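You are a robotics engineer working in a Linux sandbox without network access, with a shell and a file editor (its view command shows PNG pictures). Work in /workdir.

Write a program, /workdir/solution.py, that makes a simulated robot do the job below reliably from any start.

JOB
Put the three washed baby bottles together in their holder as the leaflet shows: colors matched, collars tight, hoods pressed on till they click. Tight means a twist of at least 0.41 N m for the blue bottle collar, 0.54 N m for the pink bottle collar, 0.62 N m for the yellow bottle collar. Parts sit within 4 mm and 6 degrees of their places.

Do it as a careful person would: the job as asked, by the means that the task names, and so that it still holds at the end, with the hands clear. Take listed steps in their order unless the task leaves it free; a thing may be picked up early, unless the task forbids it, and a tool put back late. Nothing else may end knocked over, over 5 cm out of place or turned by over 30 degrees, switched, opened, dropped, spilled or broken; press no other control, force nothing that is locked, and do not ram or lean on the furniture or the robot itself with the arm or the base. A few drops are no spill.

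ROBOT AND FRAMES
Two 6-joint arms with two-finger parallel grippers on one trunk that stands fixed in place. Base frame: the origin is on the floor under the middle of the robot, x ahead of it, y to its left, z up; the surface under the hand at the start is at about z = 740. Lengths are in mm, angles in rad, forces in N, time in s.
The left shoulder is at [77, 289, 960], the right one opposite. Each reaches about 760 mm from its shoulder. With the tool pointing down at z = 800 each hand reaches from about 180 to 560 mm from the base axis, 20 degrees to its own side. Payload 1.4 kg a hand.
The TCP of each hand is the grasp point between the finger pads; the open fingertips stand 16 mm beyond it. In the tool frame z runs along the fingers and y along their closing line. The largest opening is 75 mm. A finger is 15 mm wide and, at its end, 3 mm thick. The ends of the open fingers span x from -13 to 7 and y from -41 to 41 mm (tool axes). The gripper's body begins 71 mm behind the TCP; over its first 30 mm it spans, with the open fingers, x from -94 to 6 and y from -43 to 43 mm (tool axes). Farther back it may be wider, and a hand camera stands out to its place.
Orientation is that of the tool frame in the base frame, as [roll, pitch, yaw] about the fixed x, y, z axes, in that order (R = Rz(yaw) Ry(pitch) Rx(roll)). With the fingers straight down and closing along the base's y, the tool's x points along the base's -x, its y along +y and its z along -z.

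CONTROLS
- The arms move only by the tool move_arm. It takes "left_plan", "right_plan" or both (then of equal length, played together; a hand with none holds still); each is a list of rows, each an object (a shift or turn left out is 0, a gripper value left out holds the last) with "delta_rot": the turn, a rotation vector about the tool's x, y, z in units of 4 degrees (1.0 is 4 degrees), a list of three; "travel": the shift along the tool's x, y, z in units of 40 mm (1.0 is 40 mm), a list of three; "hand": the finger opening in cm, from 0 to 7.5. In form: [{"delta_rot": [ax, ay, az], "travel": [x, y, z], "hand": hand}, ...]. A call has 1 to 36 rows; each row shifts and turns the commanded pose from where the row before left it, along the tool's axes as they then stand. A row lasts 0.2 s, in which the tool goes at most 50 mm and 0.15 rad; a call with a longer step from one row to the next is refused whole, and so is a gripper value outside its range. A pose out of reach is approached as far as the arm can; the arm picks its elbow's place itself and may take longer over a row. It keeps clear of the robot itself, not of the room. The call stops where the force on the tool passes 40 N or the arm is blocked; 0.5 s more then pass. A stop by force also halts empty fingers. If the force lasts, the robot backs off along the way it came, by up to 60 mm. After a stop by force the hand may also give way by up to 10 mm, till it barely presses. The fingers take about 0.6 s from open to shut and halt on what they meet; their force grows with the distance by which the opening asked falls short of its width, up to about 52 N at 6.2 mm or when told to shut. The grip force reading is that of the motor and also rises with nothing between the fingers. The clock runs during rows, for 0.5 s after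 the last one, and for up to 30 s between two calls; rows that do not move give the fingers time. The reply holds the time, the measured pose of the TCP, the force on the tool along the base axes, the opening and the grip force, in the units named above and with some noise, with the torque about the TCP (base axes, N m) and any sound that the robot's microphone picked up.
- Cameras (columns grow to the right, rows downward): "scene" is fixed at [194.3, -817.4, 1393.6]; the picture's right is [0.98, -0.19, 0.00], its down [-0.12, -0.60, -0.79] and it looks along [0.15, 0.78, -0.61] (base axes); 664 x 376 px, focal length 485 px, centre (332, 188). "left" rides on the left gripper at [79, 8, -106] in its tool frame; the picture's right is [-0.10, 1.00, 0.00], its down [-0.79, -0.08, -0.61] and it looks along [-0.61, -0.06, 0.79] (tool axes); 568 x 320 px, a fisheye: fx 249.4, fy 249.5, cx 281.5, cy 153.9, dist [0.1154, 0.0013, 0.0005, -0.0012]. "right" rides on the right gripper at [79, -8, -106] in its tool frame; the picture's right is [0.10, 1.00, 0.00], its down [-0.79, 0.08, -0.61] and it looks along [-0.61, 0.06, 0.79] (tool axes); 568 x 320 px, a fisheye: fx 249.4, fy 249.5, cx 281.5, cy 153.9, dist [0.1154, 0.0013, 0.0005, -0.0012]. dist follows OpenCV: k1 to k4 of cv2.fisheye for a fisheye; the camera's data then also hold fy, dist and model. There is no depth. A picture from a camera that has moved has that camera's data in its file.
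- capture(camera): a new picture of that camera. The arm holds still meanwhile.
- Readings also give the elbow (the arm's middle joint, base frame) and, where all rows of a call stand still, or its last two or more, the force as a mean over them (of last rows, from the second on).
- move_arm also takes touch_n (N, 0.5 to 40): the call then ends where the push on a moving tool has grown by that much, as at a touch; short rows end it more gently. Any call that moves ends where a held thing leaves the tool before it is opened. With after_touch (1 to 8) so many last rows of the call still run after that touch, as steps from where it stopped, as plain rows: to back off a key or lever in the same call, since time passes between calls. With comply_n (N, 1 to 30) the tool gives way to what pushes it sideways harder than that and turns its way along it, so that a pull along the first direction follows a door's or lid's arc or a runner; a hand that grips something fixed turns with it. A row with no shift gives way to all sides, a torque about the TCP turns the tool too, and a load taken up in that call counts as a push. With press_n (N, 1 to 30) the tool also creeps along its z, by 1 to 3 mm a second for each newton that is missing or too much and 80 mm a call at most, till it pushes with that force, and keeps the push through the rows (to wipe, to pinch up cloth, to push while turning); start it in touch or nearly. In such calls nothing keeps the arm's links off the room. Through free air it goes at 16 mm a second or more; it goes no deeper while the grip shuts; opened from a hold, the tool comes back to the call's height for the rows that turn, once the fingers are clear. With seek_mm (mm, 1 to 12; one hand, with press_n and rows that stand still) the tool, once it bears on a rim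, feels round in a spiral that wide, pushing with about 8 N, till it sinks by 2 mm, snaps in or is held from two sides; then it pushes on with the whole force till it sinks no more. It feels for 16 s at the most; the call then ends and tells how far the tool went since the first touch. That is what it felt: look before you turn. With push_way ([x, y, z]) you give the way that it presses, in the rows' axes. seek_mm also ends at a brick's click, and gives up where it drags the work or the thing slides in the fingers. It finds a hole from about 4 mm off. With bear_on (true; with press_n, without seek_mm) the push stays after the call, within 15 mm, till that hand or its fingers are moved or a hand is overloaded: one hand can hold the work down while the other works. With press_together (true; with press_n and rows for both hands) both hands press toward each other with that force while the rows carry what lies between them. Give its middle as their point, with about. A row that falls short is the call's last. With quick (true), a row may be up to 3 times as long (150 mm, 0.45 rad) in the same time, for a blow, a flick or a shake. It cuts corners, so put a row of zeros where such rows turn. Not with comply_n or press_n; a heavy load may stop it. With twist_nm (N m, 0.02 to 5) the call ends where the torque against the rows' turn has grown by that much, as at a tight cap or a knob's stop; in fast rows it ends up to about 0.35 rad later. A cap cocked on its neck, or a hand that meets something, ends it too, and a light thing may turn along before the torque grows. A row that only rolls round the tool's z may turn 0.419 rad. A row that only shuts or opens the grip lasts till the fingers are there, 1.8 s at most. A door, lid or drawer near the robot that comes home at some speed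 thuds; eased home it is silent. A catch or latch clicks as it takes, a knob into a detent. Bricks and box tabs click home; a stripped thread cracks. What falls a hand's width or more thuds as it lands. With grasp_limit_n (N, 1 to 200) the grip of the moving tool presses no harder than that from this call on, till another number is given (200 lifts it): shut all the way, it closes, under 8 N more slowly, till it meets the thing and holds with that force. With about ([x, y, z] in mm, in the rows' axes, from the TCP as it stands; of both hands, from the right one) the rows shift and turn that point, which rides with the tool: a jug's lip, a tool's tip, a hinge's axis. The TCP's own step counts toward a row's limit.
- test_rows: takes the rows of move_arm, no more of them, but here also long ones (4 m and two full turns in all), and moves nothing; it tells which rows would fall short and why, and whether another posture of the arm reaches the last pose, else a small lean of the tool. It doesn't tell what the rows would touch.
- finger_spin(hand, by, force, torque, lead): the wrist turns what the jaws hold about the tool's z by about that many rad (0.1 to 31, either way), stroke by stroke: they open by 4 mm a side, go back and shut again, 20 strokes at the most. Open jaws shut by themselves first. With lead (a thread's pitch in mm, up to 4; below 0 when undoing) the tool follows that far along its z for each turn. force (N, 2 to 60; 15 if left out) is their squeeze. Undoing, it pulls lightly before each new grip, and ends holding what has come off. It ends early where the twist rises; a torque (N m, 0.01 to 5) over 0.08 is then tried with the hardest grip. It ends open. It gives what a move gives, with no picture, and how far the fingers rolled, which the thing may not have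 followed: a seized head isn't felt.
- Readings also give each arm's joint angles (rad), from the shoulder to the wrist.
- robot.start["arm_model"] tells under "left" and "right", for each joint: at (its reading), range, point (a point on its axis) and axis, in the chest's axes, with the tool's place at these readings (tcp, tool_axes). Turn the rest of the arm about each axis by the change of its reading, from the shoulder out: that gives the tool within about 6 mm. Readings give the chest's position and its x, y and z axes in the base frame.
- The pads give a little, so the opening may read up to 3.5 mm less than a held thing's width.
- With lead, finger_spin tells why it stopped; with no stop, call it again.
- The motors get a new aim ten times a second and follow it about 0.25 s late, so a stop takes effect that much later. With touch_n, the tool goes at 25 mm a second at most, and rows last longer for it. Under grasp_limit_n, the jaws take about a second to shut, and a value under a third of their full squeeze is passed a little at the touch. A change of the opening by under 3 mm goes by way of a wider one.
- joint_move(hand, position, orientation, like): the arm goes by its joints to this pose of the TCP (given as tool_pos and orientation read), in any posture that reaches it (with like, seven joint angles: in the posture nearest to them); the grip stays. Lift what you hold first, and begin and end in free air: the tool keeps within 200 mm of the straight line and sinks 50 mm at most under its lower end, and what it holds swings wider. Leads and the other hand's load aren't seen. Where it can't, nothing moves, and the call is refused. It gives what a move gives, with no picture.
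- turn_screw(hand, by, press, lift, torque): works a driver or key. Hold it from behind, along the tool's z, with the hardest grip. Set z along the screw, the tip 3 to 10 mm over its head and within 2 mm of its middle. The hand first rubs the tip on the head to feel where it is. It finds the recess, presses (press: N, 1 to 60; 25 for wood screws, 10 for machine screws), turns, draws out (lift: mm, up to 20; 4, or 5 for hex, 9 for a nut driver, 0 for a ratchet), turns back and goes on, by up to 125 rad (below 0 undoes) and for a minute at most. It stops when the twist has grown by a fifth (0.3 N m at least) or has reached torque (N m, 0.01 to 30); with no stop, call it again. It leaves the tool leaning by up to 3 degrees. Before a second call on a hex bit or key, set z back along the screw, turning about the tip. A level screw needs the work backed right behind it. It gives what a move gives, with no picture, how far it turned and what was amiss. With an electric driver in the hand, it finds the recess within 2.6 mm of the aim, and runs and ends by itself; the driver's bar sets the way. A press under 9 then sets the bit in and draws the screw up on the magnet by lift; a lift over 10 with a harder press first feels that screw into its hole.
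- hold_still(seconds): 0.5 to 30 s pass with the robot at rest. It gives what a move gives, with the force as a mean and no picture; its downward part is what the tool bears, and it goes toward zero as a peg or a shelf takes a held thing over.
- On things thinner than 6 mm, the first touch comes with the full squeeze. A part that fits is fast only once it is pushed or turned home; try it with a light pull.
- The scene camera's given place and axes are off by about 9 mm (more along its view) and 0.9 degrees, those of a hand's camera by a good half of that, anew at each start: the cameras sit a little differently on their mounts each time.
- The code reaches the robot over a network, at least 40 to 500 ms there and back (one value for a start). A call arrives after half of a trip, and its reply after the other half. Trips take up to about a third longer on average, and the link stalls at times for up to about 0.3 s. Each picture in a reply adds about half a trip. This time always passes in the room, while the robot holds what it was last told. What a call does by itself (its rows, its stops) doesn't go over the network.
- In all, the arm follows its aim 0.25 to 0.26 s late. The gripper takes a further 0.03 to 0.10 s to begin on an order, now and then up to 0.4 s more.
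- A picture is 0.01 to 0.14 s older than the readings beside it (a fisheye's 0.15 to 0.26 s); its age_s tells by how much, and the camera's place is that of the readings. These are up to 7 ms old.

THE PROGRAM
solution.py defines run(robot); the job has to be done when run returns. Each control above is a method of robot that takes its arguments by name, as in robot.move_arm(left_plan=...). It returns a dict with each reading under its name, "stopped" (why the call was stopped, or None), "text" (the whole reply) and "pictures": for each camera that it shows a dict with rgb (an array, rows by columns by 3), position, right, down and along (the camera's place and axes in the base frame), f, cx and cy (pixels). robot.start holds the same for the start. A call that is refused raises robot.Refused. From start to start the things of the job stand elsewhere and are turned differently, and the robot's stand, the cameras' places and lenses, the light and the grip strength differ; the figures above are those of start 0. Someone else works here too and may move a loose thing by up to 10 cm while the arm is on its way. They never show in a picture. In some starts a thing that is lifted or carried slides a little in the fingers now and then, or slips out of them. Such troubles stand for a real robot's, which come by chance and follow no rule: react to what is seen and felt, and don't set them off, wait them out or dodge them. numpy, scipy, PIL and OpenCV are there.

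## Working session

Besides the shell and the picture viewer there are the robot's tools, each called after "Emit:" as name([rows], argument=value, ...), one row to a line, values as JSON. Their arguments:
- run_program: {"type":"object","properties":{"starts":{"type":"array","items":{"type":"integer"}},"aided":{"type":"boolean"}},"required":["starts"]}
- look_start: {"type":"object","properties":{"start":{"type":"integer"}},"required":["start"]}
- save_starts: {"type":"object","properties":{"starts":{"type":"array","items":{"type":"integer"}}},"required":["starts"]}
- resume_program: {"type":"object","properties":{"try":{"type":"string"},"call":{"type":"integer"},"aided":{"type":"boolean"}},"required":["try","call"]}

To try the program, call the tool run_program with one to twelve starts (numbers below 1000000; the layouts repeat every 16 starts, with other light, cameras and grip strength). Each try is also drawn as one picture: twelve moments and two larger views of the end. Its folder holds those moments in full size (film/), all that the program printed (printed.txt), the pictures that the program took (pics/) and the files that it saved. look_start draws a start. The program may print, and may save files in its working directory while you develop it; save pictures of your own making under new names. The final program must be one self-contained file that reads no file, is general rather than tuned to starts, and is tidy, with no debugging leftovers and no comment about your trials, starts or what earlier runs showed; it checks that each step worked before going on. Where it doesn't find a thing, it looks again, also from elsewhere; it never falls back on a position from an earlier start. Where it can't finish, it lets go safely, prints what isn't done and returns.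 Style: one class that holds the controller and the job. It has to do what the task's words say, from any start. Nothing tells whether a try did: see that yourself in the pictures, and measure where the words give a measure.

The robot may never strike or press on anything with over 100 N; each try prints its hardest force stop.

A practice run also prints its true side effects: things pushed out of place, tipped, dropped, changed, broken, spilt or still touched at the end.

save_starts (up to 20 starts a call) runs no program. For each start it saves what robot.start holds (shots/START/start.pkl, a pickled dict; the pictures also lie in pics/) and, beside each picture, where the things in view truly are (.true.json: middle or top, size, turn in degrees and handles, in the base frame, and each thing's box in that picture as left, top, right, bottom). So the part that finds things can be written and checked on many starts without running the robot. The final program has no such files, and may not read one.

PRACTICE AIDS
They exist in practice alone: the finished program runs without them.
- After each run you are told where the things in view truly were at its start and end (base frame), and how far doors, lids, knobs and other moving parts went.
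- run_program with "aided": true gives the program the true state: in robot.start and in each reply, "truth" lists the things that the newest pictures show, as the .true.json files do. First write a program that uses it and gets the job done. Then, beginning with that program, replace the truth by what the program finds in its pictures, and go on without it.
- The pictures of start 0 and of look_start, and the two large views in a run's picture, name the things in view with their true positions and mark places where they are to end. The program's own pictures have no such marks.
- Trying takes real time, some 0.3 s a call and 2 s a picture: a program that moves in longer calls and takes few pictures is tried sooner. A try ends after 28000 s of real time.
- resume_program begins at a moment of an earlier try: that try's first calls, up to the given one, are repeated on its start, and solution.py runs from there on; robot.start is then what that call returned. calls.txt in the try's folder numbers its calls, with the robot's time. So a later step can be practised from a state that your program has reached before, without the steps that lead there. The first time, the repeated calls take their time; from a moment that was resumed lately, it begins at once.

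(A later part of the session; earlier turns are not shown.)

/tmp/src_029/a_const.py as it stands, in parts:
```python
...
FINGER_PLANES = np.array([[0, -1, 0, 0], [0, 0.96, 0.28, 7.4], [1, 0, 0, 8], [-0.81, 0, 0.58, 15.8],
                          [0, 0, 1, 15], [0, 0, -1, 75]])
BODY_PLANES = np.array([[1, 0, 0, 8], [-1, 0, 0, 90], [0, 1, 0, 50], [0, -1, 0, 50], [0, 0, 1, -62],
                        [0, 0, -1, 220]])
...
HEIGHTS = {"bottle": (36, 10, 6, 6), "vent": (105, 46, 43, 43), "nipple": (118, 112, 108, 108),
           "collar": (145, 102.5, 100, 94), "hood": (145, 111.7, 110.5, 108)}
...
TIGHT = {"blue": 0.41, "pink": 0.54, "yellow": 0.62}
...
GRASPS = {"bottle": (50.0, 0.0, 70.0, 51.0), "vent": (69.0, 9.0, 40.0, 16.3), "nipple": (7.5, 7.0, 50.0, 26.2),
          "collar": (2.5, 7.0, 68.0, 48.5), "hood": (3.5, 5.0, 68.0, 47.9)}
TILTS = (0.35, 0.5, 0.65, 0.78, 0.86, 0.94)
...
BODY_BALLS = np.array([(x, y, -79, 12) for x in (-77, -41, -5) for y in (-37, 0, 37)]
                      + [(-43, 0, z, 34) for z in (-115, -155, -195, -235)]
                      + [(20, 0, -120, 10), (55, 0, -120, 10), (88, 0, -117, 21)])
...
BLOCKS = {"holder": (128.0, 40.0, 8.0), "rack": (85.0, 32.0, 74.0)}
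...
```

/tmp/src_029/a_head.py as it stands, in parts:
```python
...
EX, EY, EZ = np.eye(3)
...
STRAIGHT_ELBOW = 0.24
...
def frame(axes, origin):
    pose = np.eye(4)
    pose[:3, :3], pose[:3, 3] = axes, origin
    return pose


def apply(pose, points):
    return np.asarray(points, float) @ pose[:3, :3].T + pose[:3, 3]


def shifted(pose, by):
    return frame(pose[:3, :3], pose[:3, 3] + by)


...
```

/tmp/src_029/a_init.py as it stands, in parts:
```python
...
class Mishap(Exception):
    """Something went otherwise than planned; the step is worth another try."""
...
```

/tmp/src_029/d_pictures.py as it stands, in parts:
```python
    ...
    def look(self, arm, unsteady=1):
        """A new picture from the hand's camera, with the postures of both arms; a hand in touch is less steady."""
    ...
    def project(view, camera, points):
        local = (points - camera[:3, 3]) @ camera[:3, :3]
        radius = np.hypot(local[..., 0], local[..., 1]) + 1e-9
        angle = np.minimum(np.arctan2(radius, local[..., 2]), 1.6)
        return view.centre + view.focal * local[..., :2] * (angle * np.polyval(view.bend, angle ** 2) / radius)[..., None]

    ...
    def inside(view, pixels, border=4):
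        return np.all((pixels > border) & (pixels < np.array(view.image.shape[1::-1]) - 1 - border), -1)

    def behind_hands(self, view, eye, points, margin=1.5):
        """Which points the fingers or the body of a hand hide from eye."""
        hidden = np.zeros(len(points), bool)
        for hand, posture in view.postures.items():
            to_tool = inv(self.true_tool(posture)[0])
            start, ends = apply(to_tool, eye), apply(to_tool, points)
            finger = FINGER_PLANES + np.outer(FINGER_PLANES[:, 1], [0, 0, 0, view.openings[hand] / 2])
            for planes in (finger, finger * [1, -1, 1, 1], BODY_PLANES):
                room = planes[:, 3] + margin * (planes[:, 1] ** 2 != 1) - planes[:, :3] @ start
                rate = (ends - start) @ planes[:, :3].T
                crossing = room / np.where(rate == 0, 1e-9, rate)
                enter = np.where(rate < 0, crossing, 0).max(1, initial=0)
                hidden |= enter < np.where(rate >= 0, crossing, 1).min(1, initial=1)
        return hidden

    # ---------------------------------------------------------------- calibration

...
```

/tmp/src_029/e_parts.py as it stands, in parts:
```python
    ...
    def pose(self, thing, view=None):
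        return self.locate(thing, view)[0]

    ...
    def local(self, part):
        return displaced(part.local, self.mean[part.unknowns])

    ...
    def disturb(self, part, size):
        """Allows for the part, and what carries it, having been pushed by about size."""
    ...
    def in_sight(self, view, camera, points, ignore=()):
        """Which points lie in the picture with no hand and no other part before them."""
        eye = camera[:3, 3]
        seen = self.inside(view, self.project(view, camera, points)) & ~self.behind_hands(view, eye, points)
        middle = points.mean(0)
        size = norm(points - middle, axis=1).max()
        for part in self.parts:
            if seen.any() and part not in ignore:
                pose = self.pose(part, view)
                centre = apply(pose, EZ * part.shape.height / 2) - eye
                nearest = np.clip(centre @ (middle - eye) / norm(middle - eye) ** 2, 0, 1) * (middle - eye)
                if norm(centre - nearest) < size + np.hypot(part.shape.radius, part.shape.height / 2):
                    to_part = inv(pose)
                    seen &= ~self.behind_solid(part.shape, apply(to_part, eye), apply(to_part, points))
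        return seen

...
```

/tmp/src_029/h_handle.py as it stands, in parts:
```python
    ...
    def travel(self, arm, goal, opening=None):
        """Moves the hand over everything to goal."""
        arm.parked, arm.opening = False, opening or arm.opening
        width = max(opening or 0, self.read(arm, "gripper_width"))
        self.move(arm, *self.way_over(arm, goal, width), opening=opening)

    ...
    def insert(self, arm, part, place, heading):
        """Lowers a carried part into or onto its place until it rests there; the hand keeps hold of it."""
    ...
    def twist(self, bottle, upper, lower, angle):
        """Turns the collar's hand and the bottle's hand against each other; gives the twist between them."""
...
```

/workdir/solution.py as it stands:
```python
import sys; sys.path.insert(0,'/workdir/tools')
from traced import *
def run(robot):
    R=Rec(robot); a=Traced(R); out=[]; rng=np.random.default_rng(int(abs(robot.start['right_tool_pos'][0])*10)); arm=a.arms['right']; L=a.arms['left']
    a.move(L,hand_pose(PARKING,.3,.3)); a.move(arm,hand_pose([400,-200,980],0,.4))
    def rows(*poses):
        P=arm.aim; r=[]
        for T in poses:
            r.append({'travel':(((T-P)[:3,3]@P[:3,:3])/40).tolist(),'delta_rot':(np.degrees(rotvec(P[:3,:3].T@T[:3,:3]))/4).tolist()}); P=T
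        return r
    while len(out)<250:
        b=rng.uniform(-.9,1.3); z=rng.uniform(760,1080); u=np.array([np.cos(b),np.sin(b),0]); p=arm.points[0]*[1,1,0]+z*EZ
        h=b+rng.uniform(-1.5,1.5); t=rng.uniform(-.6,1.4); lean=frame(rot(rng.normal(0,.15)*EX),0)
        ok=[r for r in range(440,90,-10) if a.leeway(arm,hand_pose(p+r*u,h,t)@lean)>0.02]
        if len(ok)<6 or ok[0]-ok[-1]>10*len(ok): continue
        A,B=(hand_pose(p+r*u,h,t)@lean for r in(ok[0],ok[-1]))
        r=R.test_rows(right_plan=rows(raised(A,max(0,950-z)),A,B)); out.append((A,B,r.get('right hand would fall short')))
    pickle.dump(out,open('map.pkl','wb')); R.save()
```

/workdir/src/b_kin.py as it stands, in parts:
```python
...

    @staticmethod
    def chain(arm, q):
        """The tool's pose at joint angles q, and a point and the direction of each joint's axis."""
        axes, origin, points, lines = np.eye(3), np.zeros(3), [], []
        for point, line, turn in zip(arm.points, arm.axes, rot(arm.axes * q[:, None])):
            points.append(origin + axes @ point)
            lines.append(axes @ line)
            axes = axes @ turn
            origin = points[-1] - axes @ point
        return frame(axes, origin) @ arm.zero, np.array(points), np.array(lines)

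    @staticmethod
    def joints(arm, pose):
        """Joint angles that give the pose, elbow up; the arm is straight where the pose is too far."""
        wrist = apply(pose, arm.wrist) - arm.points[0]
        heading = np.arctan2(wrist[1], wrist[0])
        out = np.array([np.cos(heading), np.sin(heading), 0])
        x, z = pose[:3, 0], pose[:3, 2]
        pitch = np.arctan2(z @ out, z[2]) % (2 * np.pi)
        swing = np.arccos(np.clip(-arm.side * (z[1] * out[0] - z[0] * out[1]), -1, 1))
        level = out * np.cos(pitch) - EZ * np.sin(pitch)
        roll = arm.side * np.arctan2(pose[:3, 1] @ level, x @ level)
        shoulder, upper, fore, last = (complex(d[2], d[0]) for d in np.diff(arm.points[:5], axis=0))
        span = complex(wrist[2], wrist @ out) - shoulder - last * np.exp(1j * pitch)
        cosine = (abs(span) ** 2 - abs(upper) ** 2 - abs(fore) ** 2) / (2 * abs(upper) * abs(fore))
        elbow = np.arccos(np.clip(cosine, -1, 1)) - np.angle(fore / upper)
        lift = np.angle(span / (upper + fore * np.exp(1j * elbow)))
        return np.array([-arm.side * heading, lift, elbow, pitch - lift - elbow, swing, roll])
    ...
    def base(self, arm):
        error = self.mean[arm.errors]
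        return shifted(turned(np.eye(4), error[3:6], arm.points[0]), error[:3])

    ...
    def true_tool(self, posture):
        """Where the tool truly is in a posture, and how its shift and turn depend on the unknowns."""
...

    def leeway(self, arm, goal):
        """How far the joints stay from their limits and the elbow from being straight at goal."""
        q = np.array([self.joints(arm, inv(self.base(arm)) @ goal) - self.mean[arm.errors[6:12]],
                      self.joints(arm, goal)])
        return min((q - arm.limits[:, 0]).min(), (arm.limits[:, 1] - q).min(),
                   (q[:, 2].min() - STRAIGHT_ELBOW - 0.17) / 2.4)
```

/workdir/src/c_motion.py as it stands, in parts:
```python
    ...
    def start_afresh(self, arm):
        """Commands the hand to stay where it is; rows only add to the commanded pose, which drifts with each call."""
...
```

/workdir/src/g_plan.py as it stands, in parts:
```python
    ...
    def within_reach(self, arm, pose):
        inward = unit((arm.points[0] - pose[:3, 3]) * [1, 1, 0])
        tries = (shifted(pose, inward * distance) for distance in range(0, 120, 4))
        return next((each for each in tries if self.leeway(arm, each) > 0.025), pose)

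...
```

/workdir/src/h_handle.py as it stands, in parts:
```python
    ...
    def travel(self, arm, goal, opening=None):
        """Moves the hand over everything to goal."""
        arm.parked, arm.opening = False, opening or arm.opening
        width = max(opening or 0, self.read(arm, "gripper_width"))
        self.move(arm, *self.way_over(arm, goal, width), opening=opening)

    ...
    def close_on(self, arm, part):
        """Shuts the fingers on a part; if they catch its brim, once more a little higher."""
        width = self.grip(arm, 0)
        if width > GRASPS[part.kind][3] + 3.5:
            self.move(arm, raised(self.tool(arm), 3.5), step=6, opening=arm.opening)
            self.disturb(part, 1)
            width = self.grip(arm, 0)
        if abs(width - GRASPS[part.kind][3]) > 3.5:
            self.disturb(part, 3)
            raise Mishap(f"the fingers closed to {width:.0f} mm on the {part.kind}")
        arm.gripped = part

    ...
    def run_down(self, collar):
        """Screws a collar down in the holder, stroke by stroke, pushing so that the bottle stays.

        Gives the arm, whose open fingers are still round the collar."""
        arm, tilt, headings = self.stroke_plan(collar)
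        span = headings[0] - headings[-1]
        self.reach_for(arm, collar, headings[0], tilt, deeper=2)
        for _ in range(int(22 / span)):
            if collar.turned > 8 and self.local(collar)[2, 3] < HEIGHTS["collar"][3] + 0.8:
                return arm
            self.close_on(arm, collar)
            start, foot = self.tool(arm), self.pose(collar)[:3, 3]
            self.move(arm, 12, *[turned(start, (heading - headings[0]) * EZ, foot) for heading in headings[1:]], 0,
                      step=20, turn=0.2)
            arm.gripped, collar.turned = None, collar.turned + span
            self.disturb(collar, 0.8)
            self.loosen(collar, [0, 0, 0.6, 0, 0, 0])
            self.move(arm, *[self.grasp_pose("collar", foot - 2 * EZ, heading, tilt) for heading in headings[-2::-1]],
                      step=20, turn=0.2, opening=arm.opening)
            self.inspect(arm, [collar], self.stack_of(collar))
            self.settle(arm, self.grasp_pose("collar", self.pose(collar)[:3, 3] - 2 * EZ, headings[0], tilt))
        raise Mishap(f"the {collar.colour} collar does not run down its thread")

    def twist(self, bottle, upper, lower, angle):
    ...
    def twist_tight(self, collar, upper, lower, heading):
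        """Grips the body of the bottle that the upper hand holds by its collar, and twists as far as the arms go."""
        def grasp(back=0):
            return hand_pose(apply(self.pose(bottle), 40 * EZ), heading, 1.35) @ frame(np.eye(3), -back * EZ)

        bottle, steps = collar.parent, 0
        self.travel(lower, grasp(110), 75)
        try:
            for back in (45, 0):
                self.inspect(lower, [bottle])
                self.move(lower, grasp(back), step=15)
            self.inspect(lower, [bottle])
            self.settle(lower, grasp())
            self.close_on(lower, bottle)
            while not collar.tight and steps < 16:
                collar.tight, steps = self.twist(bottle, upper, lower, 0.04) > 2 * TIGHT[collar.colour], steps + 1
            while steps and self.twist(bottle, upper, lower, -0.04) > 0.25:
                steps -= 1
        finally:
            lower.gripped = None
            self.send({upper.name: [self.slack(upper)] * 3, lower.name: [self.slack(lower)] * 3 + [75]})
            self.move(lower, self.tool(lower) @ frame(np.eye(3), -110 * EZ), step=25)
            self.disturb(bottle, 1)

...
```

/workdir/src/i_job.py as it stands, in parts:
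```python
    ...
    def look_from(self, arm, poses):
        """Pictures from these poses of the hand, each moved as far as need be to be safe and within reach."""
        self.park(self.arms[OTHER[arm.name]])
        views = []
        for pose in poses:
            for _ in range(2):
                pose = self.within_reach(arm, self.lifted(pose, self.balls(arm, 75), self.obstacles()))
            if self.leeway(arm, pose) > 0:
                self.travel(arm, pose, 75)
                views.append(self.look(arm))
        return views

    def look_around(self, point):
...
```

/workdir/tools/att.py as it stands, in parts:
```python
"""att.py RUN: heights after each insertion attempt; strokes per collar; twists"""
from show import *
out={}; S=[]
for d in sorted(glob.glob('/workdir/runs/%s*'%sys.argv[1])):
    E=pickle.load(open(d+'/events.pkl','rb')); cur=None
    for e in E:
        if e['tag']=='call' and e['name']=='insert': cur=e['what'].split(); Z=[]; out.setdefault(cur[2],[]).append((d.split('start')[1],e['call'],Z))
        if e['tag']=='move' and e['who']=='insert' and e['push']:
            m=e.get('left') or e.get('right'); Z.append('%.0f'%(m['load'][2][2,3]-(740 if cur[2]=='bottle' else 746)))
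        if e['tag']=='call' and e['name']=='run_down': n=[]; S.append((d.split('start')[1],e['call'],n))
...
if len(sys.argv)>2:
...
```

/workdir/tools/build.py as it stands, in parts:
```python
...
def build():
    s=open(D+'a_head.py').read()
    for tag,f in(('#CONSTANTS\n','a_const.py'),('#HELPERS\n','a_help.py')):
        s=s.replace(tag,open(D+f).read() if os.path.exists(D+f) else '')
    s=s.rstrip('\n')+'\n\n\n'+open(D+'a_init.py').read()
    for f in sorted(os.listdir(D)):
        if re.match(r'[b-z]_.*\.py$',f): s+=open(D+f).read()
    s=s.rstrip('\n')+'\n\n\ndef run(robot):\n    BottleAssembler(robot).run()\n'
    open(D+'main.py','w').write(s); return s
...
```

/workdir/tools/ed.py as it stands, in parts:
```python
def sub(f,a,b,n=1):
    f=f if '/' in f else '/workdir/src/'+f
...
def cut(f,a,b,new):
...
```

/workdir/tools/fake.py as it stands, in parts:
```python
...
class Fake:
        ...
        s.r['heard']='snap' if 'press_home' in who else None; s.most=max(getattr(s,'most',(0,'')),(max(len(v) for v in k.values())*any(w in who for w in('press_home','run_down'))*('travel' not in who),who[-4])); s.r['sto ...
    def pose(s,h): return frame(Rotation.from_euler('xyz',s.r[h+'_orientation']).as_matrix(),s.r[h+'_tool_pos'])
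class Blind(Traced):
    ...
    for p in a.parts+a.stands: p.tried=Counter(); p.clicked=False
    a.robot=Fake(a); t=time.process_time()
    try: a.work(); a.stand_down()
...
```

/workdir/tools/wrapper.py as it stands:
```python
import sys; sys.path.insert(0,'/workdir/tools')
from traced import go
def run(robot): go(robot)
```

```bash
cd /workdir; export PYTHONWARNINGS=ignore; cat > /tmp/e2.py <<'E'
import sys; sys.path.insert(0,'/workdir/tools')
from ed import *
cut('b_kin.py','    def leeway',None,'''    def leeway(self, arm, goal):
        """How far the joints stay from their limits, the elbow from being straight and the hand from the shoulder."""
        q = np.array([self.joints(arm, inv(self.base(arm)) @ goal) - self.mean[arm.errors[6:12]],
                      self.joints(arm, goal)])
        shoulder = apply(inv(goal), arm.points[0] + 30 * EZ)
        room = min((norm(shoulder - BODY_BALLS[:, :3], axis=1) - BODY_BALLS[:, 3]).min(), norm(shoulder) - 45)
        return min((q - arm.limits[:, 0]).min(), (arm.limits[:, 1] - q).min(),
                   (q[:, 2].min() - STRAIGHT_ELBOW - 0.17) / 2.4, (room - 85) / 300)

''')
sub('g_plan.py','''        tries = (shifted(pose, inward * distance) for distance in range(0, 120, 4))
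''','''        way = np.sign(norm((arm.points[0] - pose[:3, 3])[:2]) - 270)
        tries = (shifted(pose, way * inward * distance) for distance in range(0, 120, 4))
''')
sub('h_handle.py','''        arm.parked, arm.opening = False, opening or arm.opening
''','''        if arm.calls > 12:
            self.start_afresh(arm)
        arm.parked, arm.opening = False, opening or arm.opening
''')
sub('i_job.py','''            if self.leeway(arm, pose) > 0:
                self.travel(arm, pose, 75)
                views.append(self.look(arm))
''','''            if self.leeway(arm, pose) > 0:
                with suppress(Mishap):
                    self.travel(arm, pose, 75)
                views.append(self.look(arm))
''')
# rack as occluder
cut('d_pictures.py','    def behind_hands','    # ---------------------------------------------------------------- calibration','''    @staticmethod
    def behind_planes(planes, eye, points):
        """Which points a convex body hides from eye, all in the body's frame."""
        rate = (points - eye) @ planes[:, :3].T
        crossing = (planes[:, 3] - planes[:, :3] @ eye) / np.where(rate == 0, 1e-9, rate)
        return np.where(rate < 0, crossing, 0).max(1, initial=0) < np.where(rate >= 0, crossing, 1).min(1, initial=1)

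    def behind_hands(self, view, eye, points, margin=1.5):
        """Which points the fingers or the body of a hand hide from eye."""
        hidden = np.zeros(len(points), bool)
        for hand, posture in view.postures.items():
            to_tool = inv(self.true_tool(posture)[0])
            finger = FINGER_PLANES + np.outer(FINGER_PLANES[:, 1], [0, 0, 0, view.openings[hand] / 2])
            for planes in (finger, finger * [1, -1, 1, 1], BODY_PLANES):
                planes = planes + np.outer(planes[:, 1] ** 2 != 1, [0, 0, 0, margin])
                hidden |= self.behind_planes(planes, apply(to_tool, eye), apply(to_tool, points))
        return hidden

    def behind_rack(self, eye, points):
        """Which points the rack hides from eye, leaving aside those within it."""
        if not self.rack:
            return np.zeros(len(points), bool)
        size, to_rack = np.array(BLOCKS["rack"]) - 2, inv(self.pose(self.rack))
        planes, points = np.c_[np.vstack([np.eye(3), -np.eye(3)]), np.r_[size, size]], apply(to_rack, points)
        return self.behind_planes(planes, apply(to_rack, eye), points) & np.any(abs(points) > size, 1)

''')
sub('e_parts.py','''        seen = self.inside(view, self.project(view, camera, points)) & ~self.behind_hands(view, eye, points)
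''','''        seen = self.inside(view, self.project(view, camera, points))
        seen &= ~(self.behind_hands(view, eye, points) | self.behind_rack(eye, points))
''')
sub('h_handle.py','''            self.disturb(part, 3)
            raise Mishap(f"the fingers closed''','''            self.disturb(part, 3)
            self.doubt = part
            raise Mishap(f"the fingers closed''')
sub('a_const.py','"hood": (3.5, 5.0, 68.0, 47.9)','"hood": (5.0, 5.0, 68.0, 47.9)')
sub('h_handle.py','''        bottle, steps = collar.parent, 0
''','''        bottle, twists, needed = collar.parent, [], TIGHT[collar.colour]
''')
sub('h_handle.py','''            while not collar.tight and steps < 16:
                collar.tight, steps = self.twist(bottle, upper, lower, 0.04) > 2 * TIGHT[collar.colour], steps + 1
            while steps and self.twist(bottle, upper, lower, -0.04) > 0.25:
                steps -= 1
''','''            while not collar.tight and len(twists) < 16:
                twists.append(self.twist(bottle, upper, lower, 0.04))
                collar.tight = twists[-1] > 2 * needed or sum(each > needed + 0.25 for each in twists) > 5
            while twists and self.twist(bottle, upper, lower, -0.04) > 0.25:
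                twists.pop()
''')
sub('h_handle.py','''        raise Mishap(f"the {collar.colour} collar does not run down its thread")
''','''        if self.local(collar)[2, 3] > HEIGHTS["collar"][2] - 1.5:
            collar.seated, collar.turned = False, 0.0
        raise Mishap(f"the {collar.colour} collar does not run down its thread")
''')
sub('/workdir/tools/fake.py',"    a.robot=Fake(a);","    for m in a.arms.values(): m.calls=0\n    a.robot=Fake(a);")
sub('/workdir/tools/fake.py',"    def pose(s,h):","    def joint_move(s,hand,position,orientation,like):\n        s.cmd[hand]=frame(Rotation.from_euler('xyz',orientation).as_matrix(),position); s.log.append(('joint_move',)); return dict(s.r)\n    def pose(s,h):")
E
python /tmp/e2.py; python tools/build.py; python tools/att.py 029 | tail -40; (python tools/fake.py 0 1 2 3 4 5 6 7 > /tmp/f1.txt & python tools/fake.py 8 9 10 11 12 13 14 15 > /tmp/f2.txt; wait; cat /tmp/f1.txt /tmp/f2.txt)
```

```text
1787 lines
bottle 59 first time 59 
vent 31 first time 31 
nipple 30 first time 26 37@161 114,114,111 | 37@187 118,119,112 | 40@155 113,115,110 | 41@140 116,109
collar 37 first time 23 33@190 106,104,102 | 34@429 112,107,112,111,107,107 | 34@450 107,108,111,112,111,112 | 34@471 107,108,108,112,107,108 | 34@492 107,111,111,113,108,112 | 34@513 112,107,107,112,112,112 | 34@534 109,112,112,112,112,107 | 34@555 111,112,111,113,109,112 | 34@576 113,107,112,112,106,108 | 35@278 106,101 | 37@435 104,101 | 39@271 106,101 | 40@459 108,102 | 41@195 106,101
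hood 26 first time 17 32@530 115,115,112 | 36@430 113,109 | 37@552 114,112 | 38@564 114,113 | 39@481 114,111 | 40@582 114,116,112 | 40@626 114,114,114,111 | 41@552 116,112 | 41@574 113,111
0 [] calls 441 sim s 816 cpu 43 {'park': 9.45, 'lee': 0.03, 'reach_for': 5.05, 'insert': 5.84, 'tighten': 8.39, 'twist_tight': 39.93, 'look_from': 81.34} [] hard [] 18 (24, 'run_down')
1 [] calls 431 sim s 748 cpu 40 {'park': 9.56, 'lee': 0.03, 'reach_for': 4.55, 'insert': 5.92, 'tighten': 13.2, 'twist_tight': 47.86, 'look_from': 8.74} [] hard [] 18 (25, 'run_down')
2 [] calls 458 sim s 783 cpu 38 {'park': 41.47, 'lee': 0.03, 'reach_for': 4.35, 'insert': 0.21, 'tighten': 8.09, 'twist_tight': 39.83, 'look_from': 8.21} [] hard [] 18 (24, 'run_down')
3 [] calls 436 sim s 792 cpu 44 {'park': 9.86, 'lee': 0.04, 'reach_for': 5.27, 'insert': 5.81, 'tighten': 7.16, 'twist_tight': 39.5, 'look_from': 81.13} [] hard [] 18 (25, 'run_down')
4 [] calls 430 sim s 750 cpu 42 {'park': 13.98, 'lee': 0.04, 'reach_for': 5.89, 'insert': 6.68, 'tighten': 9.41, 'twist_tight': 40.39, 'look_from': 8.05} [] hard [] 18 (24, 'run_down')
Trying again: the pink hood does not sit right.
5 [] calls 458 sim s 843 cpu 44 {'park': 9.82, 'lee': -0.01, 'reach_for': 4.47, 'insert': 3.6, 'tighten': 14.46, 'twist_tight': 47.97, 'look_from': 47.2} [] hard [] 18 (26, 'run_down')
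6 [] calls 481 sim s 882 cpu 49 {'park': 12.62, 'lee': 0.03, 'reach_for': 4.52, 'insert': 3.42, 'tighten': 14.12, 'twist_tight': 40.26, 'set_down': 30.94, 'look_from': 8.78} ['right blue hood '] hard ['amber nipple yellow bottle left 0.94 take -0.16 give -0.15 ease 0.18'] 19 (26, 'run_down')
7 [] calls 439 sim s 796 cpu 43 {'park': 9.73, 'lee': 0.03, 'reach_for': 4.84, 'insert': 11.36, 'tighten': 13.03, 'twist_tight': 47.84, 'look_from': 65.74} [] hard [] 18 (24, 'run_down')
8 [] calls 463 sim s 861 cpu 48 {'park': 8.82, 'lee': 0.03, 'reach_for': 4.38, 'set_down': 13.71, 'insert': 7.14, 'tighten': 11.67, 'twist_tight': 40.09, 'look_from': 8.31} ['right amber nipple '] hard ['amber nipple pink cup right 0.86 take 0.28 give 0.32 ease 0.20'] 18 (26, 'run_down')
9 [] calls 461 sim s 830 cpu 44 {'park': 9.84, 'lee': 0.03, 'reach_for': 4.21, 'insert': 0.74, 'tighten': 14.13, 'twist_tight': 48.17, 'look_from': 64.91} [] hard [] 18 (25, 'run_down')
10 [] calls 452 sim s 812 cpu 50 {'park': 8.7, 'lee': 0.03, 'reach_for': 4.64, 'set_down': 19.63, 'insert': 12.24, 'tighten': 13.64, 'twist_tight': 47.59, 'look_from': 65.66} ['right amber nipple '] hard [] 18 (25, 'run_down')
11 [] calls 450 sim s 833 cpu 44 {'park': 9.64, 'lee': 0.03, 'reach_for': 6.57, 'insert': 7.04, 'tighten': 13.77, 'twist_tight': 48.12, 'look_from': 8.71} [] hard [] 18 (25, 'run_down')
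12 [] calls 437 sim s 798 cpu 43 {'park': 9.71, 'lee': 0.03, 'reach_for': 4.92, 'insert': 7.52, 'tighten': 13.99, 'twist_tight': 40.5, 'look_from': 8.79} [] hard [] 18 (25, 'run_down')
13 [] calls 433 sim s 773 cpu 43 {'park': 9.52, 'lee': 0.03, 'reach_for': 4.67, 'insert': 1.51, 'tighten': 13.35, 'twist_tight': 48.11, 'look_from': 65.82} [] hard [] 18 (25, 'run_down')
14 [] calls 461 sim s 837 cpu 51 {'park': 8.69, 'lee': 0.03, 'reach_for': 4.49, 'set_down': 20.59, 'insert': 10.55, 'tighten': 14.09, 'twist_tight': 48.24, 'look_from': 8.37} ['left amber nipple '] hard [] 18 (25, 'run_down')
15 [] calls 495 sim s 939 cpu 45 {'park': 8.79, 'lee': 0.03, 'reach_for': 4.4, 'insert': 2.51, 'tighten': 14.12, 'twist_tight': 48.04, 'look_from': 31.54} [] hard [] 18 (28, 'run_down')
```

```bash
cd /workdir; cp tools/wrapper.py solution.py; rm -rf /tmp/src_031; cp -r src /tmp/src_031; free -m; df -h /workdir | tail -1
```

```text
               total        used        free      shared  buff/cache   available
Mem:            3984         368        3565          13         289        3616
Swap:              0           0           0
/dev/vda        252G  5.9G   76G   8% /
```

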